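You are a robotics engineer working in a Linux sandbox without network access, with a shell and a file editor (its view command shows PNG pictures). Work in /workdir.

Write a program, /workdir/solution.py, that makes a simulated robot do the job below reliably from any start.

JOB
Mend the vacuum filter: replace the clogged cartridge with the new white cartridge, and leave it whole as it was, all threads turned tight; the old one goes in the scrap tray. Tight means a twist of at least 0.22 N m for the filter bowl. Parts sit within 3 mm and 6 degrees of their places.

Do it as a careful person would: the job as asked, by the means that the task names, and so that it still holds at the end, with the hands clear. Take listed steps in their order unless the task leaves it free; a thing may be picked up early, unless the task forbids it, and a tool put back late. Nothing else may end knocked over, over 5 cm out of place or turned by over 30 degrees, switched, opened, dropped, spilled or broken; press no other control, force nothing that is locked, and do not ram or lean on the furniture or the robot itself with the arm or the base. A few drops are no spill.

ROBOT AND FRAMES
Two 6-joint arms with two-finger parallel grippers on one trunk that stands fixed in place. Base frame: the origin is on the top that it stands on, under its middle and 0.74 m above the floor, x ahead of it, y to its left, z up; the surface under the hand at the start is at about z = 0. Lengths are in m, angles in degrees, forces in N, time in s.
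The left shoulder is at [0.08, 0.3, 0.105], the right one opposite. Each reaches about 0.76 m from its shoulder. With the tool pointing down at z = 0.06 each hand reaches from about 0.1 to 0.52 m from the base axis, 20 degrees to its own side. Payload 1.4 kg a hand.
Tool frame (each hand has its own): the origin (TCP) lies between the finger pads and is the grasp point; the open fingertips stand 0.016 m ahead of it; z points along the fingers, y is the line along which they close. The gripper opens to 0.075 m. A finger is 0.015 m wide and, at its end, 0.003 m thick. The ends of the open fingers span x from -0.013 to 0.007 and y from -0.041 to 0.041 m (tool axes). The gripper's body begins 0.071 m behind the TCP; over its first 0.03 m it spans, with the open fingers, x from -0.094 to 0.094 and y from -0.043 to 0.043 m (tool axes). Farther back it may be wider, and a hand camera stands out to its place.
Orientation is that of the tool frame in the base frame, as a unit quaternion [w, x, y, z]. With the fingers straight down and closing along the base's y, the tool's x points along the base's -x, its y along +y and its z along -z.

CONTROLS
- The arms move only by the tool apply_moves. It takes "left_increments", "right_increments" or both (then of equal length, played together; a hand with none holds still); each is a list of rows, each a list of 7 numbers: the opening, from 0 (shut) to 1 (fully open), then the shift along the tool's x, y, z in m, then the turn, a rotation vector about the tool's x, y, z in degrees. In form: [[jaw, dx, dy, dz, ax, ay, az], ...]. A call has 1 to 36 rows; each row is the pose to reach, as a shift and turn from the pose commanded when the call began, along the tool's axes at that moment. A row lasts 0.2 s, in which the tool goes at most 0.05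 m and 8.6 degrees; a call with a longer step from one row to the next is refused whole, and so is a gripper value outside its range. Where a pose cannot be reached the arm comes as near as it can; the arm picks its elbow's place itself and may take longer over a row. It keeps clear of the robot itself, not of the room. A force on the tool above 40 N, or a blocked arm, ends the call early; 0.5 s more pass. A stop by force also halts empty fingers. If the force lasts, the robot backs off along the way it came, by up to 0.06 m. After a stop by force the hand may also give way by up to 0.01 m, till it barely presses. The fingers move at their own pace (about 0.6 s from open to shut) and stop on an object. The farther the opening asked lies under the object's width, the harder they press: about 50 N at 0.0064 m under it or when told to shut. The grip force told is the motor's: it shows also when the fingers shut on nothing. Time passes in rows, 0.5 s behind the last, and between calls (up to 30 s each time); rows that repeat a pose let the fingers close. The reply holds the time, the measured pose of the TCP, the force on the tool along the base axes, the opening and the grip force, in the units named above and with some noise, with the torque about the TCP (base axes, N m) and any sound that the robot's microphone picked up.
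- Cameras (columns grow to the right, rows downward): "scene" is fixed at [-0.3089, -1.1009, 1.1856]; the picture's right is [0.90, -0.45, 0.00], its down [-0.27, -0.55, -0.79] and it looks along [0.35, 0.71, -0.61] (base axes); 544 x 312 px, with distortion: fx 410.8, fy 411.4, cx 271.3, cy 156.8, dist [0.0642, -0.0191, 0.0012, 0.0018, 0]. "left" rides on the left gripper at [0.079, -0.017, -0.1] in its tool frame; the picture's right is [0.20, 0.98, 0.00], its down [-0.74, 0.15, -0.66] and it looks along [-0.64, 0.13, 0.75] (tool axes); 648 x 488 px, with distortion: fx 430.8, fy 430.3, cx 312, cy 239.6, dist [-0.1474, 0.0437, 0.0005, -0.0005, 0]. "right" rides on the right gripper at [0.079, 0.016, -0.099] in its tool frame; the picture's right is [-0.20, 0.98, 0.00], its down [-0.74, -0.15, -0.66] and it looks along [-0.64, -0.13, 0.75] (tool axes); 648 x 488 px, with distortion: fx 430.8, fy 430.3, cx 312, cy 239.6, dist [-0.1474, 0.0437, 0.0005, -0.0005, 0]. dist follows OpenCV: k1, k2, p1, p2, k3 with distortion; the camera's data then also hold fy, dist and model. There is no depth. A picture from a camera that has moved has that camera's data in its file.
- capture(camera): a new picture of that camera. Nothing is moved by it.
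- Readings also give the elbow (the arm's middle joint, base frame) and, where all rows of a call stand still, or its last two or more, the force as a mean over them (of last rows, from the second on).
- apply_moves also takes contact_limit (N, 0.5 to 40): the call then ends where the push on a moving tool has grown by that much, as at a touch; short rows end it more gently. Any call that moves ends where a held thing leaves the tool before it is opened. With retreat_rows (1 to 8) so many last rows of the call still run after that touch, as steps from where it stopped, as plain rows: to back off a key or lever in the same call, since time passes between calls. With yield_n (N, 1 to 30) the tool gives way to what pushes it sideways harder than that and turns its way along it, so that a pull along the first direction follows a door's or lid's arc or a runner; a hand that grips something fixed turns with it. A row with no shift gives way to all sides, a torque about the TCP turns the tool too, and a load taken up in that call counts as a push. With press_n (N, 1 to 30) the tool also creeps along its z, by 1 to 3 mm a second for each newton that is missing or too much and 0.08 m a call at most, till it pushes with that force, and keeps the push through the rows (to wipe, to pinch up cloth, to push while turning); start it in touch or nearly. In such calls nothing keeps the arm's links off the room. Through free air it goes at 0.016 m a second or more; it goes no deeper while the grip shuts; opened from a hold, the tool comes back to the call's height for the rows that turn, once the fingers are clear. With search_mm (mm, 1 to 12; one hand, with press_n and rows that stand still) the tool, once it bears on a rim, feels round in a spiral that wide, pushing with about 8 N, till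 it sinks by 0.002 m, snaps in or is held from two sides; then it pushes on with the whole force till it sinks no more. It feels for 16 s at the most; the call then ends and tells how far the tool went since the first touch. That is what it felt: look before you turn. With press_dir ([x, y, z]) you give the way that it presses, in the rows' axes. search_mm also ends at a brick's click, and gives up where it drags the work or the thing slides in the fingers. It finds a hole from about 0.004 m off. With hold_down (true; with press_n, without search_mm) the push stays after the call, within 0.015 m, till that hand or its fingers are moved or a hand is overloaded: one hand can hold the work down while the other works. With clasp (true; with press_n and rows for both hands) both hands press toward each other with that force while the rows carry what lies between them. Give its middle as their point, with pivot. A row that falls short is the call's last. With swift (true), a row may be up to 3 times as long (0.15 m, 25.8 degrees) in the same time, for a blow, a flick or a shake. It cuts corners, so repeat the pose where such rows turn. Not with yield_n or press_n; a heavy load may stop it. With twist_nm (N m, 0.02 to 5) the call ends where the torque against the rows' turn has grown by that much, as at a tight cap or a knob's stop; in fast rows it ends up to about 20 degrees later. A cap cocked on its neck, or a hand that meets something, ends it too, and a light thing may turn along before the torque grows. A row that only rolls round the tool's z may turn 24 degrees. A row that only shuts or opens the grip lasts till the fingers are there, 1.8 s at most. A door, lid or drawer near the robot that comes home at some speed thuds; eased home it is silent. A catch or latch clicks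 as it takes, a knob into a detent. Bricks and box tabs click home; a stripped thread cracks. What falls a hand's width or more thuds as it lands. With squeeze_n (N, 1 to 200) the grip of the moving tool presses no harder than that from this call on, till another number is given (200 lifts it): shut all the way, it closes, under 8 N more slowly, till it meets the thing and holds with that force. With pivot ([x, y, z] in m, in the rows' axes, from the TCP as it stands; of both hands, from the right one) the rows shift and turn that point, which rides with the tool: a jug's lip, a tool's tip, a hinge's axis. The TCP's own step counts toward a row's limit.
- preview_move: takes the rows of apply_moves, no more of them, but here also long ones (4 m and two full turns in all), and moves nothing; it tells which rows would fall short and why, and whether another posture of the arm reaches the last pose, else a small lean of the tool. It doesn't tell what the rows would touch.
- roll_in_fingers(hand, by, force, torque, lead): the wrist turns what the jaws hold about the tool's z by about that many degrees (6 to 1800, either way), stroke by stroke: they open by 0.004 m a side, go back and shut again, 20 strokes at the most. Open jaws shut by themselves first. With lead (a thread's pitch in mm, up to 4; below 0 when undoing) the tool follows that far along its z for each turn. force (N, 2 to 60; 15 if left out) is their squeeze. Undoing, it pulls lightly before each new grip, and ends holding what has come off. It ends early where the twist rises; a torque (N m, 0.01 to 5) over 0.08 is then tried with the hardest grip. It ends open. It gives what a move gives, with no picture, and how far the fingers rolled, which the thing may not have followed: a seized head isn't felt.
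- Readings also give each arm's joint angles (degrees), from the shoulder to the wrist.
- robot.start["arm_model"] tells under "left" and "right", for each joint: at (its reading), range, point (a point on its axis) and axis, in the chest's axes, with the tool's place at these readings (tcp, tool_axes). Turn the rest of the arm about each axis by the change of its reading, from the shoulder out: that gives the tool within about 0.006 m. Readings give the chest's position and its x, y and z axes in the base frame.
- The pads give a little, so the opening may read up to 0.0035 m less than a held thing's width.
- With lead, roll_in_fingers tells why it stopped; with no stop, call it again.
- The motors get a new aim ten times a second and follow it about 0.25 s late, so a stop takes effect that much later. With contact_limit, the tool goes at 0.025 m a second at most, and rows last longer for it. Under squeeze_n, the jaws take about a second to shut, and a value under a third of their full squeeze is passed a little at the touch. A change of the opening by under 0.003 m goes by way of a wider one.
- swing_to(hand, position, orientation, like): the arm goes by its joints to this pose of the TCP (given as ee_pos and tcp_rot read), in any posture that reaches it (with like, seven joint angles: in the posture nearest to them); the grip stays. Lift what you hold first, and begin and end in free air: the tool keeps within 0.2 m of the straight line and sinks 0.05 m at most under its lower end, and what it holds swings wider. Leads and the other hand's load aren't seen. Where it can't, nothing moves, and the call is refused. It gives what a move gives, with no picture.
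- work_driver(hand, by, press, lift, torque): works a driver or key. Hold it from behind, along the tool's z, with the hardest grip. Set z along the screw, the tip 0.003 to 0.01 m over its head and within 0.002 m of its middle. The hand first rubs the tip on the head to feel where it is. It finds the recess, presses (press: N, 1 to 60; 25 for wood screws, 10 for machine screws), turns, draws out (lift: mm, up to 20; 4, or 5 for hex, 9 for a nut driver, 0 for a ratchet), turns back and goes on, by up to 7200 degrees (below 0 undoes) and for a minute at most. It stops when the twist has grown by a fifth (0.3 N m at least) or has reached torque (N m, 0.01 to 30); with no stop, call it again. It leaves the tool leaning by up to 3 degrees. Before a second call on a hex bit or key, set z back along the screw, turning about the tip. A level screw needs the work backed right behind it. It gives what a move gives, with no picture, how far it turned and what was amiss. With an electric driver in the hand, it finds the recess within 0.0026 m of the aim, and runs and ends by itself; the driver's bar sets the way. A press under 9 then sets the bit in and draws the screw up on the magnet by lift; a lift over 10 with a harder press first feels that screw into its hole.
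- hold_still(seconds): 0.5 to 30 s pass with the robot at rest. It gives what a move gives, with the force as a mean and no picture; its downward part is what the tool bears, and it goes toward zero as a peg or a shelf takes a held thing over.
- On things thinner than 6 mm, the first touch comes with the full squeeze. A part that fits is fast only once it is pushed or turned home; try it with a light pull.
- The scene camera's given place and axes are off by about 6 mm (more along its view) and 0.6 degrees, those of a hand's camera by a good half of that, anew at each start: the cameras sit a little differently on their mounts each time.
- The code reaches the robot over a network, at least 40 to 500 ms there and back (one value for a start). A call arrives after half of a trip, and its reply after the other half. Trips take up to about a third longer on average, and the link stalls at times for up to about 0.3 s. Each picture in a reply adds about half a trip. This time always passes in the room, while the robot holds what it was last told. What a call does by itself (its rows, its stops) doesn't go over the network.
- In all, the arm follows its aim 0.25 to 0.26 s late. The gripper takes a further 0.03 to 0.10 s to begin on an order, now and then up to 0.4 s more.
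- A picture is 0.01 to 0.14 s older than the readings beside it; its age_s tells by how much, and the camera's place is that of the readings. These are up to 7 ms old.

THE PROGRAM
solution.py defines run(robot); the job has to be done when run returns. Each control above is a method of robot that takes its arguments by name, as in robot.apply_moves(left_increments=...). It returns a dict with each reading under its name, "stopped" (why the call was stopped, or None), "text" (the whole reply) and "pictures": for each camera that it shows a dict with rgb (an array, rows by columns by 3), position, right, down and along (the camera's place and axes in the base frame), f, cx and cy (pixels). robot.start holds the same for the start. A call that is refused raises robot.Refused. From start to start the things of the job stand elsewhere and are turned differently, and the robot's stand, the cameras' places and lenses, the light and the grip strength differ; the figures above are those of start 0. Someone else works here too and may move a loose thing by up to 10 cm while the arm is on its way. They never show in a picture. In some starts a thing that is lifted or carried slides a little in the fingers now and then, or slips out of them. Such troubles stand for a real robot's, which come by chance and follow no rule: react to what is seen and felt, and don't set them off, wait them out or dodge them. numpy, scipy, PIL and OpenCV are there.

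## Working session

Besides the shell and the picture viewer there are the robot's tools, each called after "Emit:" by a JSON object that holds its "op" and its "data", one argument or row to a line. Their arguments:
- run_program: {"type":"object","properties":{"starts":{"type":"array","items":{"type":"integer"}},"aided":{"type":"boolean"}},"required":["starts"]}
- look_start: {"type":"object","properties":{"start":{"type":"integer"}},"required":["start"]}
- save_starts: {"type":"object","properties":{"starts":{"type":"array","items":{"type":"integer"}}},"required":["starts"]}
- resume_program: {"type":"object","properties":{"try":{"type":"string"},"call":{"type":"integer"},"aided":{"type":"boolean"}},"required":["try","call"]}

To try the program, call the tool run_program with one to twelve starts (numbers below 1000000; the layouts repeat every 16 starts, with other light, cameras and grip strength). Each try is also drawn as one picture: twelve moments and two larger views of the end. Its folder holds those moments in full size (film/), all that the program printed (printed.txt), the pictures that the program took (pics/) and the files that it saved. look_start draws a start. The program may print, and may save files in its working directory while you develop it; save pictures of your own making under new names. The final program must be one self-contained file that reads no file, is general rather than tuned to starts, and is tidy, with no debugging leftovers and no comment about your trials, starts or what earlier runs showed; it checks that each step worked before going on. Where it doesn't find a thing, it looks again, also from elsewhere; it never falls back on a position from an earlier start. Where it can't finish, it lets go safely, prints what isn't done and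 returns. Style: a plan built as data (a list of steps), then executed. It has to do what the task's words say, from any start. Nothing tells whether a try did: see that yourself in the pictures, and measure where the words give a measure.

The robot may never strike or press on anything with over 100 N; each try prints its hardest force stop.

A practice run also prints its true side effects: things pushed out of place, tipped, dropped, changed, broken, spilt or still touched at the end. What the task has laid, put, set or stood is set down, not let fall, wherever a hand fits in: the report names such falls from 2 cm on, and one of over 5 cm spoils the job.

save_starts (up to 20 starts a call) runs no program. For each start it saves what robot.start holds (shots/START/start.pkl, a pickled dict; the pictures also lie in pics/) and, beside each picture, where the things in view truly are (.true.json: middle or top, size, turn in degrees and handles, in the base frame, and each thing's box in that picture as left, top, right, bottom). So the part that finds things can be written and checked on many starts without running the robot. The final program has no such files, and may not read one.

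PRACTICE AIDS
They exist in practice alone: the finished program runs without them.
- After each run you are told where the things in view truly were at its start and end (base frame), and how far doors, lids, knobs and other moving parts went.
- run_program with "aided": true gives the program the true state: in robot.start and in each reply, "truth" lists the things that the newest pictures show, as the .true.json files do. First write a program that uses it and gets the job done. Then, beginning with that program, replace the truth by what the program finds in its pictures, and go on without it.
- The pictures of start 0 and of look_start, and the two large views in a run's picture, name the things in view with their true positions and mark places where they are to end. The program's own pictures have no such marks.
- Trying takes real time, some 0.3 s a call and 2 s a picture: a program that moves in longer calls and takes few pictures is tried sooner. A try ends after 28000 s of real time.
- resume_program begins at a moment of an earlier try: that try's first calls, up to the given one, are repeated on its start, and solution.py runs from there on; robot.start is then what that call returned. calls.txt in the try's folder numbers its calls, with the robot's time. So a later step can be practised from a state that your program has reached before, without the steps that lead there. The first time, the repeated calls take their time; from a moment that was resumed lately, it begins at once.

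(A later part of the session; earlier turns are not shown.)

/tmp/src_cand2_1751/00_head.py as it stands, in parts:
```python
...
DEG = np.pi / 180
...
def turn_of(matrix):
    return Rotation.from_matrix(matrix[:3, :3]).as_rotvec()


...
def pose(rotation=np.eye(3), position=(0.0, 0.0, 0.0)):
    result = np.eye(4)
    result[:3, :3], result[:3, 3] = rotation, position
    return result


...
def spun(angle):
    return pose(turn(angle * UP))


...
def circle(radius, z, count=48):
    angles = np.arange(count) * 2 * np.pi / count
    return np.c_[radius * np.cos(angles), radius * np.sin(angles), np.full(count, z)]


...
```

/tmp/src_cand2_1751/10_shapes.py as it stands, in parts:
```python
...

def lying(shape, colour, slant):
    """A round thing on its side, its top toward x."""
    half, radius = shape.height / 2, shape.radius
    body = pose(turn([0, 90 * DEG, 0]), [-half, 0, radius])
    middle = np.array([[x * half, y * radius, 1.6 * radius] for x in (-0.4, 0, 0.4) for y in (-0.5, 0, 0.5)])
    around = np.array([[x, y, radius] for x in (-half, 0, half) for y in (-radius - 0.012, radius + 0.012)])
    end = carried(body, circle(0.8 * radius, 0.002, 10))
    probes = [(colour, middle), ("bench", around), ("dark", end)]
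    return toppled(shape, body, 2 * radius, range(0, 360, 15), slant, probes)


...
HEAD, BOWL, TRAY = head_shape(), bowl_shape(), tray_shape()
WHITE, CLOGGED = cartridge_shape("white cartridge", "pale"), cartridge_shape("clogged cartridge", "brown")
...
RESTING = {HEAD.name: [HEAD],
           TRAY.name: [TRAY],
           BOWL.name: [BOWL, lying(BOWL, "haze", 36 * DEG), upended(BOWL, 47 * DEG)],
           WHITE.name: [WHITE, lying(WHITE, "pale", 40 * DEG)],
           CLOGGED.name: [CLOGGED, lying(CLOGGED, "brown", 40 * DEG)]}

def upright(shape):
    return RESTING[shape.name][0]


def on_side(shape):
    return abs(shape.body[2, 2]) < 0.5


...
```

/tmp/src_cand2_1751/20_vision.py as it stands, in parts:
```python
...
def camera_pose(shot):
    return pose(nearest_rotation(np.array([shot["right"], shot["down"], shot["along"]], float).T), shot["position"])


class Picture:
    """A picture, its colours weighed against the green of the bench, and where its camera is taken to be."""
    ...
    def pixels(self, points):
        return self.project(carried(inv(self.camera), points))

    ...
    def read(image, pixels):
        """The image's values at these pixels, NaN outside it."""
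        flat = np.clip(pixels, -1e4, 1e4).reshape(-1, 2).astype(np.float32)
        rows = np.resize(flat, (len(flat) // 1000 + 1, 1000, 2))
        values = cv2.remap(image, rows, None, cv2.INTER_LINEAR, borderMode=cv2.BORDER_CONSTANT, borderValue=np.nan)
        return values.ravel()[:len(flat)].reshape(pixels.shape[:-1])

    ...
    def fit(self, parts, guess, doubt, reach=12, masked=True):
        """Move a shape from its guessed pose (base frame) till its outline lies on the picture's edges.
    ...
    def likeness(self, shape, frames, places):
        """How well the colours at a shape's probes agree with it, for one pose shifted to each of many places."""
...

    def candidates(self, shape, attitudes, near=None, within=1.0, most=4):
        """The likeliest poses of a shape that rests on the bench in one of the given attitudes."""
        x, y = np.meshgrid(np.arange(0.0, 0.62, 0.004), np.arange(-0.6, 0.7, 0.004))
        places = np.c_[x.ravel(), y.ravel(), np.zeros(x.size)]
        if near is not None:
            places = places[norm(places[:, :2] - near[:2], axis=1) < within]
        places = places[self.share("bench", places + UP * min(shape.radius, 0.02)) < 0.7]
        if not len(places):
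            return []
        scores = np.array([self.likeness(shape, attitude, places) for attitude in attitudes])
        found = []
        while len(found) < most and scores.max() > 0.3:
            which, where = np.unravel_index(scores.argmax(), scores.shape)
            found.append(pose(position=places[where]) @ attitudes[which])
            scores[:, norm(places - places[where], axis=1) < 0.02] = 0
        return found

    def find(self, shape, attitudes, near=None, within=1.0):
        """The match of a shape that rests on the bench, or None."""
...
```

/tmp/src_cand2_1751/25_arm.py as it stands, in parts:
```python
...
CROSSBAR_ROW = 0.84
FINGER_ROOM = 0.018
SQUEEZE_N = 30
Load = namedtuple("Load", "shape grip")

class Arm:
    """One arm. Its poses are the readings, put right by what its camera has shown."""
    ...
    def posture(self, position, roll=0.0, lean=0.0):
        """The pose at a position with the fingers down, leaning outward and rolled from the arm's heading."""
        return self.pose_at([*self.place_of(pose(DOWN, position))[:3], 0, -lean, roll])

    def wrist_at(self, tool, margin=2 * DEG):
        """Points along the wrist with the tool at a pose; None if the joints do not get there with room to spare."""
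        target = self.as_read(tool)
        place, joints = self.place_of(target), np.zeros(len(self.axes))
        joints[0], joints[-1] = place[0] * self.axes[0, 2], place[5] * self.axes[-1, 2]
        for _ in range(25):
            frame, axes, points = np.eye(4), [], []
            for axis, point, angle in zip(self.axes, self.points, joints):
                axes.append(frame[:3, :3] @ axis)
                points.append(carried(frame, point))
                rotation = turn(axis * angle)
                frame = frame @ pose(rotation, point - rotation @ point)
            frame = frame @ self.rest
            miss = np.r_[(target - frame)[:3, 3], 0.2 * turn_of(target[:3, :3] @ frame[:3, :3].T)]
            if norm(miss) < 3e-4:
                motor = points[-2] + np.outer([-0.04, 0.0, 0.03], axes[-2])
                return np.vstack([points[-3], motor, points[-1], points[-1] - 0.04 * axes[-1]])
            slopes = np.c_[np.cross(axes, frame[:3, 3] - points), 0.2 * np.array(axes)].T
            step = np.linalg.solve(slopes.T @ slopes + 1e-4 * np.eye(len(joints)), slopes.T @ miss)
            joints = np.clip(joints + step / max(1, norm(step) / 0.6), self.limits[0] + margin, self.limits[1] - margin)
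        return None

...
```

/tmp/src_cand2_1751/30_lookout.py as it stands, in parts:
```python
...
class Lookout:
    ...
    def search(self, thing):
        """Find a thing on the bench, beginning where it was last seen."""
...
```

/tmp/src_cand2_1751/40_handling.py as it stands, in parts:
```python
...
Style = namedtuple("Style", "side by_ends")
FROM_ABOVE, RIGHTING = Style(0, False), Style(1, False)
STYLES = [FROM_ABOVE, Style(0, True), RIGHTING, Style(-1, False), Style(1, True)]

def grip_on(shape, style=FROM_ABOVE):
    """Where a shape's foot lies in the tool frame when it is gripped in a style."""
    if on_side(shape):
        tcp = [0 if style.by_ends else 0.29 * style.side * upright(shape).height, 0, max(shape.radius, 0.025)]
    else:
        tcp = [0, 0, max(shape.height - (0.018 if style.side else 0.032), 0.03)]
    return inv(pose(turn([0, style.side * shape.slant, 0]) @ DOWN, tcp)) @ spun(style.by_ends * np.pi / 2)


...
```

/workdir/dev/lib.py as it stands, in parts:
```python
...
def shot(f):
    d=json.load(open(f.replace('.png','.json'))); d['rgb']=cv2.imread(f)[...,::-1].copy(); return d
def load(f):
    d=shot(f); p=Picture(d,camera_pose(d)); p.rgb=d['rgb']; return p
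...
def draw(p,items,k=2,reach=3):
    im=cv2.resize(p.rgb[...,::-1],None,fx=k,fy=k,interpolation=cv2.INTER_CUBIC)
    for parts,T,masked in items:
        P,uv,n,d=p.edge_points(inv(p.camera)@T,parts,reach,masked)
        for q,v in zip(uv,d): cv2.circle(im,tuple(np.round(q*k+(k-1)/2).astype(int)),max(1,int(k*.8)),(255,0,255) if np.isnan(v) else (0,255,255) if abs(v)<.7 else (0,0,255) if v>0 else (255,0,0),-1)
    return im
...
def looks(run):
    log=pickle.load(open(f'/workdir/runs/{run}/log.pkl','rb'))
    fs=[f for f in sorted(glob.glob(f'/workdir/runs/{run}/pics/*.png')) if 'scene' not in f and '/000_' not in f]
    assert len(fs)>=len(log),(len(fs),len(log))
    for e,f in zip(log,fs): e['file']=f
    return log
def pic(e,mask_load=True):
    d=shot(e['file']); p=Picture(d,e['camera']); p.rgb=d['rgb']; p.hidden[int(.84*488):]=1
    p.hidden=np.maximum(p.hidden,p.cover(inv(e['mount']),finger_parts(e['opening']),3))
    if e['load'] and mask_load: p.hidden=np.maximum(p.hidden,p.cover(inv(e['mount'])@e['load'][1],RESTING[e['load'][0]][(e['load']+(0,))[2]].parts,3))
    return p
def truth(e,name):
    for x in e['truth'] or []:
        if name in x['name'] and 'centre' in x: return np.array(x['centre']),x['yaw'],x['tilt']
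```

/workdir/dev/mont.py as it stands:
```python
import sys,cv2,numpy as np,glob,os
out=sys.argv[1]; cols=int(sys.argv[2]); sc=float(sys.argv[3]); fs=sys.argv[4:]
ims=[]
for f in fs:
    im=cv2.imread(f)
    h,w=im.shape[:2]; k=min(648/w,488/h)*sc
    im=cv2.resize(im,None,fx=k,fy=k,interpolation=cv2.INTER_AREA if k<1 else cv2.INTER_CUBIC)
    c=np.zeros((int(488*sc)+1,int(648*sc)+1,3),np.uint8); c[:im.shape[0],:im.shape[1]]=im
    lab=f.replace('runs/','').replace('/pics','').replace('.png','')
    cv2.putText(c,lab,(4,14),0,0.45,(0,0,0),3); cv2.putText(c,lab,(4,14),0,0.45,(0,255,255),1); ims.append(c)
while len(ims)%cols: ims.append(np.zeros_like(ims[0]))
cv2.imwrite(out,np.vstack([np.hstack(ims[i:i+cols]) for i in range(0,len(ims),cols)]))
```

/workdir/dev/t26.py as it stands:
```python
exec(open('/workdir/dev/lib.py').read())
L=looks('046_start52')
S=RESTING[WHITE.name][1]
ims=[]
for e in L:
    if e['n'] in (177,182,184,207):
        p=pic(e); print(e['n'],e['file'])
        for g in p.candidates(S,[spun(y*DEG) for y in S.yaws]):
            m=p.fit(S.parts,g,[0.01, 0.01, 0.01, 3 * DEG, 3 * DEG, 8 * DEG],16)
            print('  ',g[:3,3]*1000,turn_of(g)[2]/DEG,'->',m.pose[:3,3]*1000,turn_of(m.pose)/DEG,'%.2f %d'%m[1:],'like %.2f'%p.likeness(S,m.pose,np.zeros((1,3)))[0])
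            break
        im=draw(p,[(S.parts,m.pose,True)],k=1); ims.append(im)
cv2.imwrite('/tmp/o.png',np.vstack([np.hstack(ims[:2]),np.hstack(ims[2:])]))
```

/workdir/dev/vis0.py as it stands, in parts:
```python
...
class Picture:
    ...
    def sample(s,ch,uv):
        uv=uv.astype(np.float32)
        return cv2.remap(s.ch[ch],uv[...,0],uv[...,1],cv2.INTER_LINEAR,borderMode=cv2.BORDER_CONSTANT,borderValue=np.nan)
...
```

View /tmp/o.png

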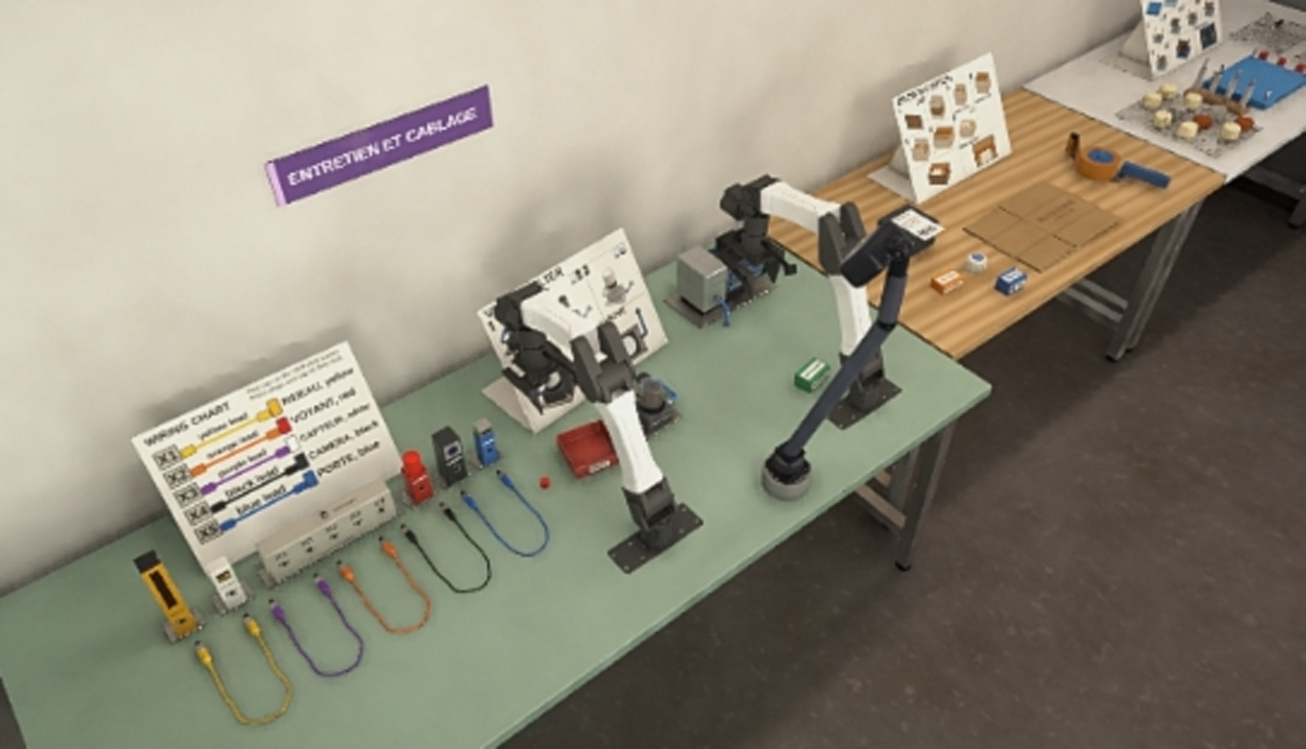

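```bash
cd /workdir && python dev/mont.py /tmp/o.png 2 1.0 runs/046_start52/film/09_729s.png runs/046_start52/film/07_445s.png; python -c "
import cv2; print(cv2.imread('/tmp/o.png').shape)"; grep -E "^ *39[6-9] |^ *40[0-2] " runs/046_start52/calls.txt | cut -c1-200
```

```text
(489, 1298, 3)
396 729.4 s capture
397 732.4 s apply_moves
398 733.2 s apply_moves
399 734.0 s apply_moves
400 734.8 s apply_moves
401 734.9 s capture
402 738.3 s apply_moves
```

View /tmp/o.png

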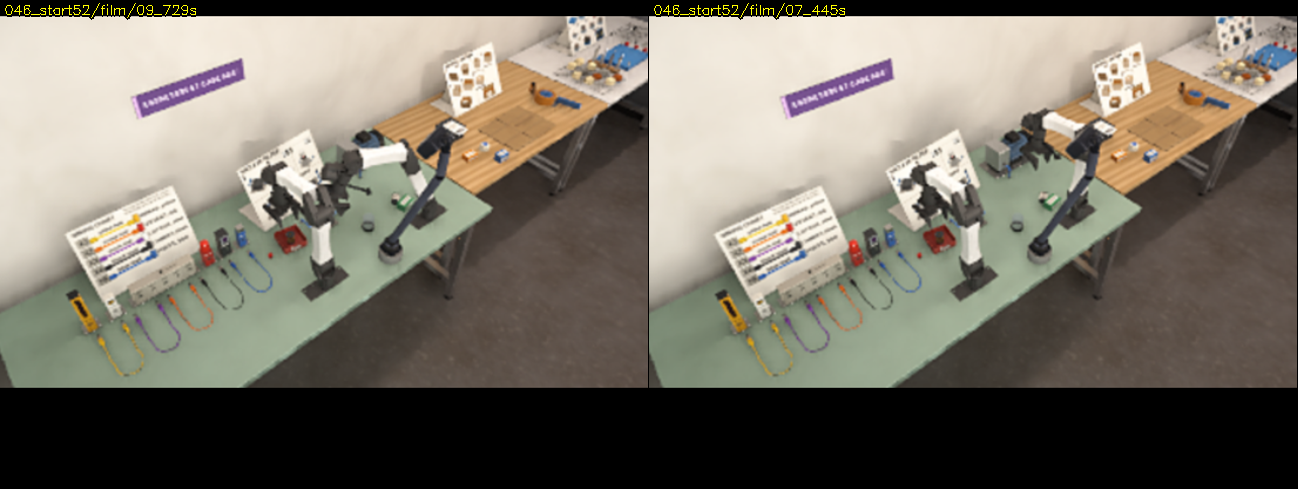

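```bash
cd /workdir && cat > dev/t27.py <<'E'
exec(open('/workdir/dev/lib.py').read())
d=shot('runs/046_start52/pics/000_scene.png'); C=camera_pose(d)
for name,(u,v) in dict(base=(787,485),j1=(790,455),mid=(845,380),j2=(885,325),top=(898,255),tab1=(845,272),tab2=(940,230),tab3=(915,207)).items():
    r=C[:3,:3]@[(u/2.4-d['cx'])/d['f'],(v/2.4-d['cy'])/d['f'],1]; p=C[:3,3]-r*C[1,3]/r[1]; print(name,(p*1000))
p=Picture(d,C)
print(p.pixels(np.array([[0,0,0],[0,0,.3],[0,0,.6],[.08,.3,0],[.08,-.3,0]]))*2.4)
E
python dev/t27.py; python - <<'E'
import pickle,numpy as np
s=pickle.load(open('/workdir/shots/0/start.pkl','rb')); print(s['arm_model']['left']['range'], s['arm_model']['left']['at'], s['arm_model']['left']['point'])
E
```

```text
base [-19.5   0.   15.8]
j1 [-16.    0.  105.7]
mid [-114.     0.   387.7]
j2 [-170.9    0.   552.9]
top [-167.3    0.   690.4]
tab1 [-74.7   0.  602.8]
tab2 [-227.6    0.   769.2]
tab3 [-178.6    0.   782.7]
[[780.1 484.8]
 [794.3 381.2]
 [812.4 251.7]
 [644.4 533.6]
 [850.  399.9]]
[[-148.0, 173.0], [-88.0, 118.0], [0.0, 0.0], [2.0, 175.0], [-88.0, 88.0], [2.0, 178.0], [-118.0, 118.0]] [0.23, 24.94, 0.0, 72.46, 82.75, 89.84, 0.38] [[0.06, 0.3, -0.0409], [0.08, 0.2999, 0.0], [0.08, 0.2999, 0.0], [0.1913, 0.2994, 0.2394], [0.442, 0.2984, 0.2674], [0.4813, 0.2983, 0.1933], [0.4417, 0.2983, 0.1581]]
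```

```bash
cd /workdir && python - <<'E'
import json,glob,re
for d in sorted(glob.glob('shots/*'),key=lambda s:int(s.split('/')[1]))[:16]:
    t={}
    for f in glob.glob(d+'/pics/*.true.json'):
        j=json.load(open(f)); j=j if isinstance(j,list) else j.get('things',j)
        for x in j:
            if 'centre' in x: t[x['name']]=[round(v*1000) for v in x['centre'][:2]]
    print(d,{k[:12]:v for k,v in t.items() if re.search('white|filter b|tray|bowl|pump|box',k)})
E
sed -n 80,88p src/25_arm.py
```

```text
shots/0 {'white cartri': [200, 12], 'filter bowl': [320, 100], 'scrap tray': [263, 241]}
shots/1 {'white cartri': [280, 79], 'filter bowl': [320, 200], 'scrap tray': [311, 401]}
shots/2 {'white cartri': [269, 31], 'filter bowl': [270, 200], 'scrap tray': [258, 361]}
shots/3 {'white cartri': [308, 53], 'filter bowl': [320, 200], 'scrap tray': [260, 352]}
shots/4 {'white cartri': [393, 65], 'filter bowl': [320, 100], 'scrap tray': [321, 272]}
shots/5 {'white cartri': [219, 221], 'filter bowl': [320, 150], 'scrap tray': [309, 321]}
shots/6 {'white cartri': [426, 10], 'filter bowl': [320, 200], 'scrap tray': [266, 339]}
shots/7 {'white cartri': [131, -69], 'filter bowl': [320, 100], 'scrap tray': [258, 231]}
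shots/8 {'white cartri': [327, 93], 'filter bowl': [320, 200], 'scrap tray': [252, 375]}
shots/9 {'white cartri': [374, 172], 'filter bowl': [270, 150], 'scrap tray': [235, 338]}
shots/10 {'white cartri': [344, -152], 'filter bowl': [320, 100], 'scrap tray': [289, 266]}
shots/11 {'white cartri': [303, -183], 'filter bowl': [320, 100], 'scrap tray': [374, 280]}
shots/12 {'white cartri': [198, 68], 'filter bowl': [320, 200], 'scrap tray': [280, 372]}
shots/13 {'white cartri': [259, 46], 'filter bowl': [320, 200], 'scrap tray': [250, 366]}
shots/14 {'white cartri': [247, 103], 'filter bowl': [320, 200], 'scrap tray': [259, 322]}
shots/15 {'white cartri': [280, 87], 'filter bowl': [270, 200], 'scrap tray': [270, 371]}
            frame = frame @ self.rest
            miss = np.r_[(target - frame)[:3, 3], 0.2 * turn_of(target[:3, :3] @ frame[:3, :3].T)]
            if norm(miss) < 3e-4:
                motor = points[-2] + np.outer([-0.04, 0.0, 0.03], axes[-2])
                return np.vstack([points[-3], motor, points[-1], points[-1] - 0.04 * axes[-1]])
            slopes = np.c_[np.cross(axes, frame[:3, 3] - points), 0.2 * np.array(axes)].T
            step = np.linalg.solve(slopes.T @ slopes + 1e-4 * np.eye(len(joints)), slopes.T @ miss)
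            joints = np.clip(joints + step / max(1, norm(step) / 0.6), self.limits[0] + margin, self.limits[1] - margin)
        return None
```

```bash
cd /workdir && cat > dev/t28.py <<'E'
exec(open('/workdir/dev/lib.py').read())
class R: start=pickle.load(open('/workdir/shots/0/start.pkl','rb'))
a=Arm(R,'right',{}); l=Arm(R,'left',{})
print(a.wrist_at(a.posture([.145,.138,.168]))*1000)
print(a.wrist_at(a.posture([.155,.068,.155]))*1000)
print(l.wrist_at(l.posture([.19,-.154,.155],0,20*DEG))*1000)
print(a.points[0],l.points[0])
E
python dev/t28.py; grep -n " l t" runs/046_start52/log.txt | awk -F: '$1<488' | tail -2 | cut -c1-200
```

```text
468:  #377 look l tool [173.2 398.2 153.5] ('w', ([219, -250, 18], 39.0, 90)) ('b', ([177, -38, 34], -172.0, 0)) ('c', ([324, 279, 28], 28.0, 180))
469:  #378 l t702 8r j1.00 [ -32.1 -158.5   -8.7] [ 1.8 -2.1 40.6]  p [300.5 299.2 159.3] F [-0.9, 0.3, -0.3] Tz -0.03 w74.5 q4 81 q6 2 Traceback (most recent call last):
  File "/workdir/dev/t28.py", line 4, in <module>
    print(a.wrist_at(a.posture([.145,.138,.168]))*1000)
          ~~~~~~~~~~~~~~~~~~~~~~~~~~~~~~~~~~~~~~~^~~~~
TypeError: unsupported operand type(s) for *: 'NoneType' and 'int'
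```

```bash
cd /workdir && cat > dev/t28.py <<'E'
exec(open('/workdir/dev/lib.py').read())
class R: start=pickle.load(open('/workdir/shots/0/start.pkl','rb'))
a=Arm(R,'right',{}); l=Arm(R,'left',{})
for lean in (0,4,8,12):
    w=a.wrist_at(a.posture([.145,.138,.168],0,lean*DEG),0); print(lean,None if w is None else w*1000)
print(l.wrist_at(l.posture([.19,-.154,.155],0,30*DEG))*1000)
print(a.points[0],l.points[0])
E
python dev/t28.py; python - <<'E'
import pickle,numpy as np
np.set_printoptions(precision=3,suppress=True)
for e in pickle.load(open('/workdir/runs/046_start52/log.pkl','rb')):
    if e['n'] in (200,229,401,207): print(e['n'],e['measured'][:3,2],e['measured'][:3,3])
E
```

```text
0 None
4 None
8 None
12 None
[[ 167.3  -75.1  385.1]
 [ 177.4 -110.2  320.7]
 [ 187.  -143.5  340.7]
 [ 194.1 -168.5  355.7]
 [ 182.4 -127.6  290.4]
 [ 187.9 -146.8  255.8]]
[ 0.1 -0.3  0.1] [0.1 0.3 0.1]
200 [ 0.052  0.303 -0.952] [0.143 0.146 0.154]
207 [ 0.172 -0.413 -0.895] [ 0.19  -0.153  0.158]
229 [ 0.056  0.303 -0.951] [0.142 0.148 0.155]
401 [ 0.05   0.276 -0.96 ] [0.146 0.138 0.168]
```

```bash
cd /workdir && cat > dev/t28.py <<'E'
exec(open('/workdir/dev/lib.py').read())
class R: start=pickle.load(open('/workdir/shots/0/start.pkl','rb'))
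A={s:Arm(R,s,{}) for s in ('left','right')}
out=[]
for f in sorted(glob.glob('/workdir/runs/0[2-4]*/log.pkl')):
    for e in pickle.load(open(f,'rb')):
        if 'measured' not in e or 'side' not in e: continue
        a=A[e['side']]; s=np.sign(a.points[0,1])
        if e['measured'][1,3]*s<-.05:
            w=a.wrist_at(e['measured'],-.1)
            if w is not None: out.append((round(-(w[:,1]*s).min()*1000),f.split('/')[3],e['n'],e['side'],(e['measured'][:3,3]*1000).round().tolist(),e['load'] and e['load'][0][:5]))
out.sort(reverse=True)
for o in out[:30]: print(o)
print(len(out))
E
python dev/t28.py
```

```text
(224, '023_start9', 146, 'left', [107.0, -111.0, 87.0], None)
(222, '023_start9', 153, 'left', [107.0, -109.0, 75.0], 'bowl')
(221, '023_start9', 150, 'left', [106.0, -108.0, 35.0], None)
(220, '046_start52', 412, 'left', [190.0, -228.0, 152.0], None)
(220, '046_start52', 351, 'left', [188.0, -229.0, 155.0], None)
(217, '046_start52', 322, 'right', [220.0, 195.0, 160.0], None)
(216, '046_start52', 204, 'right', [219.0, 196.0, 158.0], None)
(215, '046_start52', 456, 'left', [182.0, -166.0, 156.0], None)
(215, '046_start52', 455, 'left', [182.0, -166.0, 156.0], None)
(215, '046_start52', 406, 'right', [218.0, 192.0, 167.0], None)
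(214, '046_start52', 495, 'left', [184.0, -163.0, 158.0], None)
(214, '046_start52', 494, 'left', [184.0, -163.0, 158.0], None)
(214, '046_start52', 293, 'right', [221.0, 193.0, 156.0], None)
(214, '046_start52', 262, 'right', [219.0, 194.0, 155.0], None)
(214, '046_start52', 229, 'right', [142.0, 148.0, 155.0], None)
(213, '046_start52', 289, 'right', [143.0, 147.0, 156.0], None)
(213, '046_start52', 258, 'right', [141.0, 147.0, 155.0], None)
(213, '046_start52', 233, 'right', [217.0, 191.0, 159.0], None)
(212, '020_start0', 181, 'right', [141.0, 147.0, 155.0], None)
(210, '046_start52', 416, 'left', [176.0, -160.0, 155.0], None)
(210, '046_start52', 327, 'left', [179.0, -161.0, 157.0], None)
(210, '046_start52', 318, 'right', [143.0, 145.0, 154.0], None)
(210, '046_start52', 267, 'left', [178.0, -161.0, 159.0], None)
(210, '046_start52', 200, 'right', [143.0, 146.0, 154.0], None)
(210, '021_start13', 441, 'right', [216.0, 186.0, 156.0], None)
(210, '021_start13', 354, 'right', [215.0, 185.0, 154.0], None)
(210, '020_start0', 162, 'right', [143.0, 144.0, 154.0], None)
(209, '046_start52', 401, 'right', [146.0, 138.0, 168.0], None)
(209, '046_start52', 355, 'left', [177.0, -158.0, 155.0], None)
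(209, '021_start13', 482, 'right', [216.0, 185.0, 155.0], None)
257
```

```bash
cd /workdir && python - <<'E'
import re
def sub(f,a,b):
    s=open(f).read(); assert s.count(a)==1,(f,a,s.count(a)); open(f,'w').write(s.replace(a,b))
sub('src/25_arm.py','''        """Points along the wrist with the tool at a pose; None if the joints do not get there with room to spare."""''',
'''        """Points along the wrist with the tool at a pose; None if it is beyond the joints or near the other arm."""''')
sub('src/25_arm.py','''                return np.vstack([points[-3], motor, points[-1], points[-1] - 0.04 * axes[-1]])
''','''                wrist = np.vstack([points[-3], motor, points[-1], points[-1] - 0.04 * axes[-1]])
                return wrist if abs(wrist[:, 1] + self.points[0, 1]).min() > OTHER_ARM_ROOM else None
''')
sub('src/25_arm.py','''FINGER_ROOM = 0.018
''','''FINGER_ROOM = 0.018
OTHER_ARM_ROOM = 0.12
''')
sub('src/40_handling.py','''STYLES = [FROM_ABOVE, Style(0, True), RIGHTING, Style(-1, False), Style(1, True)]''','''STYLES = [FROM_ABOVE, Style(0, True), RIGHTING, Style(-1, False)]''')
sub('src/40_handling.py','''[0 if style.by_ends else 0.29 * style.side * upright(shape).height, 0, max(shape.radius, 0.025)]''','''[0.29 * style.side * upright(shape).height, 0, max(shape.radius, 0.025)]''')
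sub('src/10_shapes.py','''def lying(shape, colour, slant):
    """A round thing on its side, its top toward x."""''','''def lying(shape, colour, slant, rim_z):
    """A round thing on its side, its top toward x; it has a dark rim at a height above its foot."""''')
sub('src/10_shapes.py','''circle(0.8 * radius, 0.002, 10))''','''circle(0.8 * radius, rim_z, 10))''')
sub('src/10_shapes.py','''lying(BOWL, "haze", 36 * DEG)''','''lying(BOWL, "haze", 36 * DEG, 0.002)''')
sub('src/10_shapes.py','''lying(WHITE, "pale", 40 * DEG)''','''lying(WHITE, "pale", 40 * DEG, 0.046)''')
sub('src/10_shapes.py','''lying(CLOGGED, "brown", 40 * DEG)''','''lying(CLOGGED, "brown", 40 * DEG, 0.046)''')
E
python dev/t26.py
cat > dev/t29.py <<'E'
exec(open('/workdir/dev/lib.py').read())
from multiprocessing import Pool
OLD={n:lying(s,c,40*DEG,.002) for n,s,c in (('white',WHITE,'pale'),('clog',CLOGGED,'brown'))}
NEW={'white':RESTING[WHITE.name][1],'clog':RESTING[CLOGGED.name][1]}
def one(a):
    e,n,run=a; p=pic(e); t=truth(e,n); out=[]
    uv=p.pixels(t[0][None])[0]
    if not(30<uv[0]<618 and 30<uv[1]<380) or p.hidden[int(uv[1]),int(uv[0])]: return None
    for S in (OLD[n],NEW[n]):
        ms=[p.fit(S.parts,g,[0.01, 0.01, 0.01, 3 * DEG, 3 * DEG, 8 * DEG],16) for g in p.candidates(S,[spun(y*DEG) for y in S.yaws])]
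        ms=[m for m in ms if norm((m.pose[:3,3]-t[0])[:2])<.035]
        m=max(ms,key=merit_of,default=None)
        out.append((0,0,0) if m is None else (m.share,m.count,p.likeness(S,m.pose,np.zeros((1,3)))[0]))
    return run,e['n'],n,out
jobs=[]
for f in sorted(glob.glob('/workdir/runs/0[2-4]*/log.pkl')):
    run=f.split('/')[3]
    try: L=looks(run)
    except Exception: continue
    k=0
    for e in L:
        if 'mount' not in e or e.get('load'): continue
        for n in OLD:
            t=truth(e,n)
            if t and 80<t[2]<100 and t[0][2]<.0195 and k<14: jobs.append((e,n,run)); k+=1
print(len(jobs))
with Pool(4) as P: R=[r for r in P.map(one,jobs) if r]
ok=lambda o:o[0]>.6 and o[1]>30 and o[2]>.48
print(len(R),'old',sum(ok(r[3][0]) for r in R),'new',sum(ok(r[3][1]) for r in R),np.mean([r[3][0][0] for r in R]).round(3)*100,np.mean([r[3][1][0] for r in R]).round(3)*100)
for r in R:
    if not(ok(r[3][0]) and ok(r[3][1])): print(r[:3],['%.2f %d %.2f'%o for o in r[3]])
E
nproc; time python dev/t29.py 2>&1 | tail -50
```

```text
177 /workdir/runs/046_start52/pics/211_left.png
   [ 220. -268.    0.] 135.0 -> [ 223.2 -267.     5.5] [ -0.8   0.6 130.8] 0.73 63 like 1.01
182 /workdir/runs/046_start52/pics/216_right.png
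   [ 220. -260.    0.] 119.99999999999999 -> [ 221.8 -257.3   -5.4] [  3.2  -1.7 128.5] 0.65 55 like 0.89
184 /workdir/runs/046_start52/pics/218_right.png
   [ 220. -260.    0.] 119.99999999999999 -> [ 223.6 -260.4   -5.3] [ -0.3   0.5 127.1] 0.66 61 like 0.95
207 /workdir/runs/046_start52/pics/244_left.png
   [ 224. -280.    0.] 119.99999999999999 -> [ 223.3 -268.     9.3] [ -0.8   0.7 131.5] 0.79 68 like 1.05
2
73
45 old 31 new 35 62.2 74.6
('041_start50', 147, 'white') ['0.20 18 1.00', '0.16 14 1.00']
('041_start50', 157, 'white') ['0.25 25 1.04', '0.26 26 1.03']
('041_start50', 167, 'white') ['0.15 14 1.03', '0.18 16 1.03']
('045_start47', 129, 'white') ['0.24 24 0.98', '0.23 23 0.98']
('045_start47', 136, 'white') ['0.49 49 0.98', '0.54 55 0.98']
('045_start47', 139, 'white') ['0.13 17 0.76', '0.10 14 0.81']
('045_start47', 143, 'white') ['0.30 49 0.87', '0.25 41 0.85']
('045_start47', 145, 'white') ['0.17 28 0.85', '0.18 30 0.85']
('045_start50', 147, 'white') ['0.45 77 0.84', '0.88 151 0.82']
('045_start50', 149, 'white') ['0.26 45 0.97', '0.30 52 0.92']
('045_start55', 133, 'white') ['0.12 17 0.69', '0.16 26 0.98']
('046_start48', 149, 'white') ['0.51 80 0.84', '0.94 146 0.85']
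('046_start52', 182, 'white') ['0.55 46 0.89', '0.65 55 0.89']
('046_start52', 184, 'white') ['0.56 53 0.89', '0.66 61 0.95']
real	0m13.406s
user	0m25.219s
sys	0m0.460s
```

```bash
cd /workdir && cat > dev/t30.py <<'E'
exec(open('/workdir/dev/lib.py').read())
S=RESTING[WHITE.name][1]
ims=[]
for run,n in (('041_start50',147),('041_start50',157),('045_start47',129),('045_start47',139),('045_start55',133),('045_start50',149)):
    e=next(e for e in looks(run) if e['n']==n)
    p=pic(e); t=truth(e,'white'); print(run,n,t[0]*1000,t[1:],e.get('fit'),e['tool'][:3,3]*1000)
    items=[]
    for g in p.candidates(S,[spun(y*DEG) for y in S.yaws]):
        m=p.fit(S.parts,g,[0.01, 0.01, 0.01, 3 * DEG, 3 * DEG, 8 * DEG],16)
        print('  ',g[:3,3]*1000,round(turn_of(g)[2]/DEG),'->',m.pose[:3,3]*1000,turn_of(m.pose)/DEG,'%.2f %d'%m[1:],'like %.2f'%p.likeness(S,m.pose,np.zeros((1,3)))[0])
        items.append((S.parts,m.pose,True)); break
    ims.append(draw(p,items,k=1)[:400])
cv2.imwrite('/tmp/o.png',cv2.resize(np.vstack([np.hstack(ims[:3]),np.hstack(ims[3:])]),None,fx=.75,fy=.75,interpolation=cv2.INTER_AREA))
E
python dev/t30.py
```

```text
041_start50 147 [ 73. -39.  18.] (-171.0, 90) None [ 74.8 -79.2 155.2]
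   [ 84. -52.   0.] 150 -> [ 84.2 -54.5  -1.4] [  0.4  -0.3 146.3] 0.16 14 like 1.00
041_start50 157 [ 73. -39.  18.] (-171.0, 90) None [ 77.   -6.1 155. ]
   [ 132. -156.    0.] 105 -> [ 129.5 -152.8    1.3] [  1.8  -1.3 108. ] 0.24 18 like 1.01
045_start47 129 [ 177. -186.   18.] (13.0, 90) None [ 166.8 -182.1  155.1]
   [ 176. -176.    0.] -120 -> [ 178.1 -174.9   -1.3] [  -0.8   -0.3 -119.3] 0.23 23 like 0.98
045_start47 139 [ 180. -186.   18.] (13.0, 90) (0.11009174311926606, 12) [ 173.  -194.3   40.1]
   [ 176. -196.    0.] -30 -> [ 175.9 -194.6   -1.5] [ -0.1  -0.4 -31.9] 0.09 11 like 0.98
045_start55 133 [230. -57.  18.] (86.0, 90) (0.9556962025316456, 151) [209.  -68.6  28. ]
   [220. -64.   0.] 150 -> [220.9 -67.2   3.2] [  1.7  -0.4 162. ] 0.16 26 like 0.98
045_start50 149 [224. 121.  18.] (124.0, 90) (0.7931034482758621, 138) [215.3 112.8  24.4]
   [220. 124.   0.] -150 -> [223.4 122.4  -0.6] [  -1.7   -0.2 -147.1] 0.30 52 like 0.92
```

View /tmp/o.png

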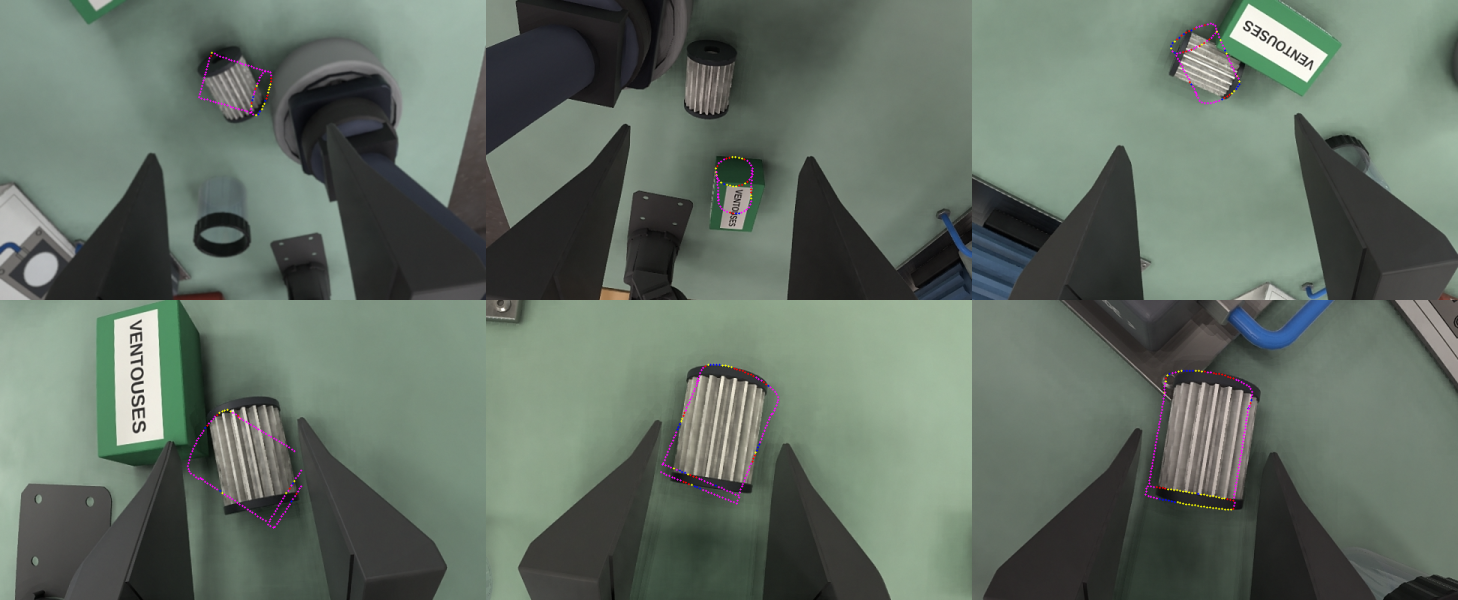

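```bash
cd /workdir && python - <<'E'
def sub(f,a,b):
    s=open(f).read(); assert s.count(a)==1,(f,a,s.count(a)); open(f,'w').write(s.replace(a,b))
sub('src/20_vision.py','''    def candidates(self, shape, attitudes, near=None, within=1.0, most=4):
        """The likeliest poses of a shape that rests on the bench in one of the given attitudes."""''',
'''    def candidates(self, shape, attitudes, near=None, within=1.0):
        """The likeliest poses of a shape on the bench; for one on its side, colours tell the attitude only roughly."""''')
sub('src/20_vision.py','''        found = []
        while len(found) < most and scores.max() > 0.3:
            which, where = np.unravel_index(scores.argmax(), scores.shape)
            found.append(pose(position=places[where]) @ attitudes[which])
            scores[:, norm(places - places[where], axis=1) < 0.02] = 0
        return found
''','''        found, each = [], 12 if on_side(shape) else 1
        while len(found) < 4 * each and scores.max() > 0.3:
            close = norm(places - places[scores.max(axis=0).argmax()], axis=1) < 0.02
            found += [pose(position=places[close][scores[which, close].argmax()]) @ attitudes[which]
                      for which in np.argsort(-scores[:, close].max(axis=1))[:each]]
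            scores[:, close] = 0
        return found
''')
E
time python dev/t29.py 2>&1 | tail -20
```

```text
73
45 old 41 new 43 79.60000000000001 86.8
('045_start47', 139, 'white') ['0.57 84 0.98', '0.71 103 0.98']
('045_start47', 143, 'white') ['0.55 95 0.79', '0.56 92 0.78']
('045_start47', 145, 'white') ['0.57 96 0.78', '0.59 92 0.78']
('046_start52', 184, 'white') ['0.57 54 0.89', '0.68 65 0.90']
real	0m59.081s
user	1m55.249s
sys	0m0.239s
```

```bash
cd /workdir && cat > dev/t31.py <<'E'
exec(open('/workdir/dev/lib.py').read())
from multiprocessing import Pool
import random
def one(a):
    e,run=a; p=pic(e); out=[]
    for n,T in (('white',WHITE),('clog',CLOGGED),('bowl',BOWL)):
        S=RESTING[T.name][1]; t=truth(e,n)
        m=p.find(S,[spun(y*DEG) for y in S.yaws])
        if m is not None:
            good=t and norm((m.pose[:3,3]-t[0])[:2])<.035 and 70<t[2]<110
            up=p.find(T,[np.eye(4)]) is not None
            out.append((bool(good),run,e['n'],n,(m.pose[:3,3]*1000).round().tolist(),'%.2f %d'%m[1:],'%.2f'%p.likeness(S,m.pose,np.zeros((1,3)))[0],'up' if up else '',t and ((t[0]*1000).round().tolist(),t[2])))
    return out
jobs=[]
for f in sorted(glob.glob('/workdir/runs/0[2-4]*/log.pkl')):
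    run=f.split('/')[3]
    try: L=looks(run)
    except Exception: continue
    jobs+=[(e,run) for e in L if 'mount' in e and e.get('truth') and not e.get('load') and e['tool'][2,3]>.14]
random.seed(1); print(len(jobs)); jobs=random.sample(jobs,min(len(jobs),330))
with Pool(2) as P: R=[o for r in P.map(one,jobs) for o in r]
print('good',sum(r[0] for r in R))
for r in R:
    if not r[0]: print(r[1:])
E
time timeout 570 python dev/t31.py 2>&1 | tail -40
```

```text
1058
real	9m30.017s
user	0m0.525s
sys	0m0.034s
```

```bash
cd /workdir && pkill -f t31.py; sed -i 's/min(len(jobs),330)/min(len(jobs),240)/; s/^with Pool(2) as P: R=.*/cv2.setNumThreads(1)\nR=[]\nfor j in jobs:\n    for o in one(j):\n        R.append(o)\n        if not o[0]: print(o[1:],flush=True)/; /^for r in R:/,$d' dev/t31.py && (OMP_NUM_THREADS=1 OPENBLAS_NUM_THREADS=1 nohup python dev/t31.py > /tmp/t31.out 2>&1 &) ; sleep 560; cat /tmp/t31.out
```

```text
1058
('045_start53', 226, 'bowl', [43.0, -71.0, 5.0], '0.96 110', '0.52', '', ([72.0, -48.0, 27.0], 91))
('045_start53', 238, 'bowl', [42.0, -71.0, 5.0], '0.97 111', '0.53', '', ([72.0, -48.0, 27.0], 91))
('045_start47', 9, 'white', [270.0, 84.0, 9.0], '0.64 38', '0.63', 'up', ([280.0, 87.0, 24.0], 0))
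('041_start53', 190, 'bowl', [67.0, -7.0, 4.0], '0.97 132', '0.87', '', ([96.0, 16.0, 27.0], 91))
('045_start50', 5, 'white', [272.0, 36.0, 4.0], '0.70 69', '0.73', 'up', ([269.0, 31.0, 24.0], 0))
('045_start47', 71, 'white', [273.0, 76.0, 1.0], '0.72 46', '0.58', 'up', ([280.0, 87.0, 24.0], 0))
('023_start14', 104, 'white', [159.0, -50.0, -0.0], '0.63 59', '0.50', 'up', ([159.0, -20.0, 24.0], 0))
('041_start50', 13, 'white', [272.0, 32.0, 7.0], '0.66 67', '0.73', 'up', ([269.0, 31.0, 24.0], 0))
('041_start25', 74, 'white', [378.0, 182.0, 4.0], '0.74 45', '0.65', 'up', ([374.0, 172.0, 24.0], 0))
('025_start11', 103, 'bowl', [172.0, 24.0, 4.0], '0.60 41', '0.66', 'up', ([173.0, 36.0, 34.0], 0))
```

```bash
cd /workdir && pkill -f t31.py; cat > dev/t32.py <<'E'
exec(open('/workdir/dev/lib.py').read())
import random
cv2.setNumThreads(1)
part=int(sys.argv[1])
def best(p,S):
    doubt=[0.01, 0.01, 0.01, 3 * DEG, 3 * DEG, 8 * DEG if len(S.yaws) > 1 else 1e-4]
    ms=[p.fit(S.parts,g,doubt,16) for g in p.candidates(S,[spun(y*DEG) for y in S.yaws])]
    return [(m.pose[:3,3],m.share,m.count,p.likeness(S,m.pose,np.zeros((1,3)))[0]) for m in ms if m.share>.45 and m.count>25]
jobs=[];fallen=[]
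for f in sorted(glob.glob('/workdir/runs/0[2-4]*/log.pkl')):
    run=f.split('/')[3]
    try: L=looks(run)
    except Exception: continue
    for e in L:
        if 'mount' in e and e.get('truth') and not e.get('load') and e['tool'][2,3]>.14:
            for n in ('white','clog','bowl'):
                t=truth(e,n)
                if t and t[0][2]<.036 and not (n=='clog' and t[0][2]>.0205 and abs(t[0][2]-.024)>.001):
                    (fallen if 20<t[2] and not(n!='bowl' and t[2]>160) else jobs).append((e,run,n,t))
random.seed(1); random.shuffle(jobs); random.shuffle(fallen); print(len(jobs),len(fallen),flush=True)
R=[]
for e,run,n,t in [x for pair in zip(jobs,fallen) for x in pair][part::2] if 0 else [x for pair in list(zip(jobs,fallen))[part::2] for x in pair]:
    p=pic(e); uv=p.pixels(t[0][None])[0]
    if not(0<uv[0]<647 and 0<uv[1]<400): continue
    T=dict(white=WHITE,clog=CLOGGED,bowl=BOWL)[n]
    R.append((run,e['n'],n,t,uv,p.hidden[int(uv[1]),int(uv[0])],[best(p,S) for S in RESTING[T.name]]))
    pickle.dump(R,open(f'/tmp/t32_{part}.pkl','wb'))
E
for i in 0 1; do (OMP_NUM_THREADS=1 OPENBLAS_NUM_THREADS=1 timeout 540 python dev/t32.py $i > /tmp/t32_$i.out 2>&1 &); done; sleep 545; cat /tmp/t32_*.out
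cat > dev/t33.py <<'E'
import pickle,numpy as np,collections
R=pickle.load(open('/tmp/t32_0.pkl','rb'))+pickle.load(open('/tmp/t32_1.pkl','rb'))
print(len(R))
def way(n,t): return 1 if 60<t[2]<120 else 2 if n=='bowl' and t[2]>120 else 0
def first(ways,ok):
    for i,ms in enumerate(ways):
        ms=[m for m in ms if ok(i,m)]
        if ms: return i,max(ms,key=lambda m:m[1]*m[2])
def bestof(key):
    def f(ways,ok):
        c=[(i,max([m for m in ms if ok(i,m)],key=lambda m:m[1]*m[2])) for i,ms in enumerate(ways) if any(ok(i,m) for m in ms)]
        return max(c,key=lambda x:key(x[1])) if c else None
    return f
base=lambda i,m:m[1]>.6 and m[2]>30 and m[3]>.48
strict=lambda i,m:base(i,m) and (i!=1 or m[1]+m[3]>1.45)
for name,rule,ok in (('first',first,base),('first strict',first,strict),('share',bestof(lambda m:m[1]),base),('share strict',bestof(lambda m:m[1]),strict),('merit',bestof(lambda m:m[1]*m[2]),base)):
    C=collections.Counter(); bad=[]
    for run,k,n,t,uv,h,ways in R:
        r=rule(ways,ok); w=way(n,t)
        res='none' if r is None else 'ok' if r[0]==w and np.linalg.norm((r[1][0]-t[0])[:2])<.05 else 'wrong'
        C[n,w,res]+=1
        if res=='wrong': bad.append((run,k,n,w,r[0],'%.2f %d %.2f'%r[1][1:],int(h),round(np.linalg.norm((r[1][0]-t[0])[:2])*1000)))
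    print(name,sorted(C.items()))
    for b in bad: print('    ',b)
E
python dev/t33.py
```

```text
711 741
711 741
690
first [(('bowl', 0, 'none'), 20), (('bowl', 0, 'ok'), 74), (('bowl', 1, 'none'), 56), (('bowl', 1, 'ok'), 128), (('bowl', 2, 'none'), 47), (('bowl', 2, 'ok'), 35), (('bowl', 2, 'wrong'), 5), (('clog', 0, 'none'), 1), (('clog', 0, 'ok'), 5), (('clog', 1, 'ok'), 3), (('white', 0, 'none'), 37), (('white', 0, 'ok'), 195), (('white', 0, 'wrong'), 1), (('white', 1, 'none'), 14), (('white', 1, 'ok'), 69)]
     ('041_start55', 508, 'bowl', 2, 2, '0.99 129 0.82', 0, 63)
     ('045_start55', 320, 'bowl', 2, 0, '0.93 126 0.83', 0, 135)
     ('041_start55', 1350, 'bowl', 2, 2, '0.67 60 0.49', 0, 305)
     ('041_start55', 186, 'bowl', 2, 2, '1.00 129 0.83', 0, 67)
     ('025_start4', 98, 'white', 0, 1, '0.63 31 0.59', 0, 6)
     ('041_start55', 889, 'bowl', 2, 2, '1.00 129 0.81', 0, 69)
first strict [(('bowl', 0, 'none'), 20), (('bowl', 0, 'ok'), 74), (('bowl', 1, 'none'), 66), (('bowl', 1, 'ok'), 118), (('bowl', 2, 'none'), 47), (('bowl', 2, 'ok'), 35), (('bowl', 2, 'wrong'), 5), (('clog', 0, 'none'), 1), (('clog', 0, 'ok'), 5), (('clog', 1, 'none'), 1), (('clog', 1, 'ok'), 2), (('white', 0, 'none'), 38), (('white', 0, 'ok'), 195), (('white', 1, 'none'), 19), (('white', 1, 'ok'), 64)]
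     ('041_start55', 508, 'bowl', 2, 2, '0.99 129 0.82', 0, 63)
     ('045_start55', 320, 'bowl', 2, 0, '0.93 126 0.83', 0, 135)
     ('041_start55', 1350, 'bowl', 2, 2, '0.67 60 0.49', 0, 305)
     ('041_start55', 186, 'bowl', 2, 2, '1.00 129 0.83', 0, 67)
     ('041_start55', 889, 'bowl', 2, 2, '1.00 129 0.81', 0, 69)
share [(('bowl', 0, 'none'), 20), (('bowl', 0, 'ok'), 74), (('bowl', 1, 'none'), 56), (('bowl', 1, 'ok'), 128), (('bowl', 2, 'none'), 47), (('bowl', 2, 'ok'), 35), (('bowl', 2, 'wrong'), 5), (('clog', 0, 'none'), 1), (('clog', 0, 'ok'), 5), (('clog', 1, 'ok'), 3), (('white', 0, 'none'), 37), (('white', 0, 'ok'), 195), (('white', 0, 'wrong'), 1), (('white', 1, 'none'), 14), (('white', 1, 'ok'), 69)]
     ('041_start55', 508, 'bowl', 2, 2, '0.99 129 0.82', 0, 63)
     ('045_start55', 320, 'bowl', 2, 0, '0.93 126 0.83', 0, 135)
     ('041_start55', 1350, 'bowl', 2, 2, '0.67 60 0.49', 0, 305)
     ('041_start55', 186, 'bowl', 2, 2, '1.00 129 0.83', 0, 67)
     ('025_start4', 98, 'white', 0, 1, '0.63 31 0.59', 0, 6)
     ('041_start55', 889, 'bowl', 2, 2, '1.00 129 0.81', 0, 69)
share strict [(('bowl', 0, 'none'), 20), (('bowl', 0, 'ok'), 74), (('bowl', 1, 'none'), 66), (('bowl', 1, 'ok'), 118), (('bowl', 2, 'none'), 47), (('bowl', 2, 'ok'), 35), (('bowl', 2, 'wrong'), 5), (('clog', 0, 'none'), 1), (('clog', 0, 'ok'), 5), (('clog', 1, 'none'), 1), (('clog', 1, 'ok'), 2), (('white', 0, 'none'), 38), (('white', 0, 'ok'), 195), (('white', 1, 'none'), 19), (('white', 1, 'ok'), 64)]
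     ('041_start55', 508, 'bowl', 2, 2, '0.99 129 0.82', 0, 63)
     ('045_start55', 320, 'bowl', 2, 0, '0.93 126 0.83', 0, 135)
     ('041_start55', 1350, 'bowl', 2, 2, '0.67 60 0.49', 0, 305)
     ('041_start55', 186, 'bowl', 2, 2, '1.00 129 0.83', 0, 67)
     ('041_start55', 889, 'bowl', 2, 2, '1.00 129 0.81', 0, 69)
merit [(('bowl', 0, 'none'), 20), (('bowl', 0, 'ok'), 74), (('bowl', 1, 'none'), 56), (('bowl', 1, 'ok'), 128), (('bowl', 2, 'none'), 47), (('bowl', 2, 'ok'), 35), (('bowl', 2, 'wrong'), 5), (('clog', 0, 'none'), 1), (('clog', 0, 'ok'), 5), (('clog', 1, 'ok'), 3), (('white', 0, 'none'), 37), (('white', 0, 'ok'), 195), (('white', 0, 'wrong'), 1), (('white', 1, 'none'), 14), (('white', 1, 'ok'), 69)]
     ('041_start55', 508, 'bowl', 2, 2, '0.99 129 0.82', 0, 63)
     ('045_start55', 320, 'bowl', 2, 0, '0.93 126 0.83', 0, 135)
     ('041_start55', 1350, 'bowl', 2, 2, '0.67 60 0.49', 0, 305)
     ('041_start55', 186, 'bowl', 2, 2, '1.00 129 0.83', 0, 67)
     ('025_start4', 98, 'white', 0, 1, '0.63 31 0.59', 0, 6)
     ('041_start55', 889, 'bowl', 2, 2, '1.00 129 0.81', 0, 69)
```

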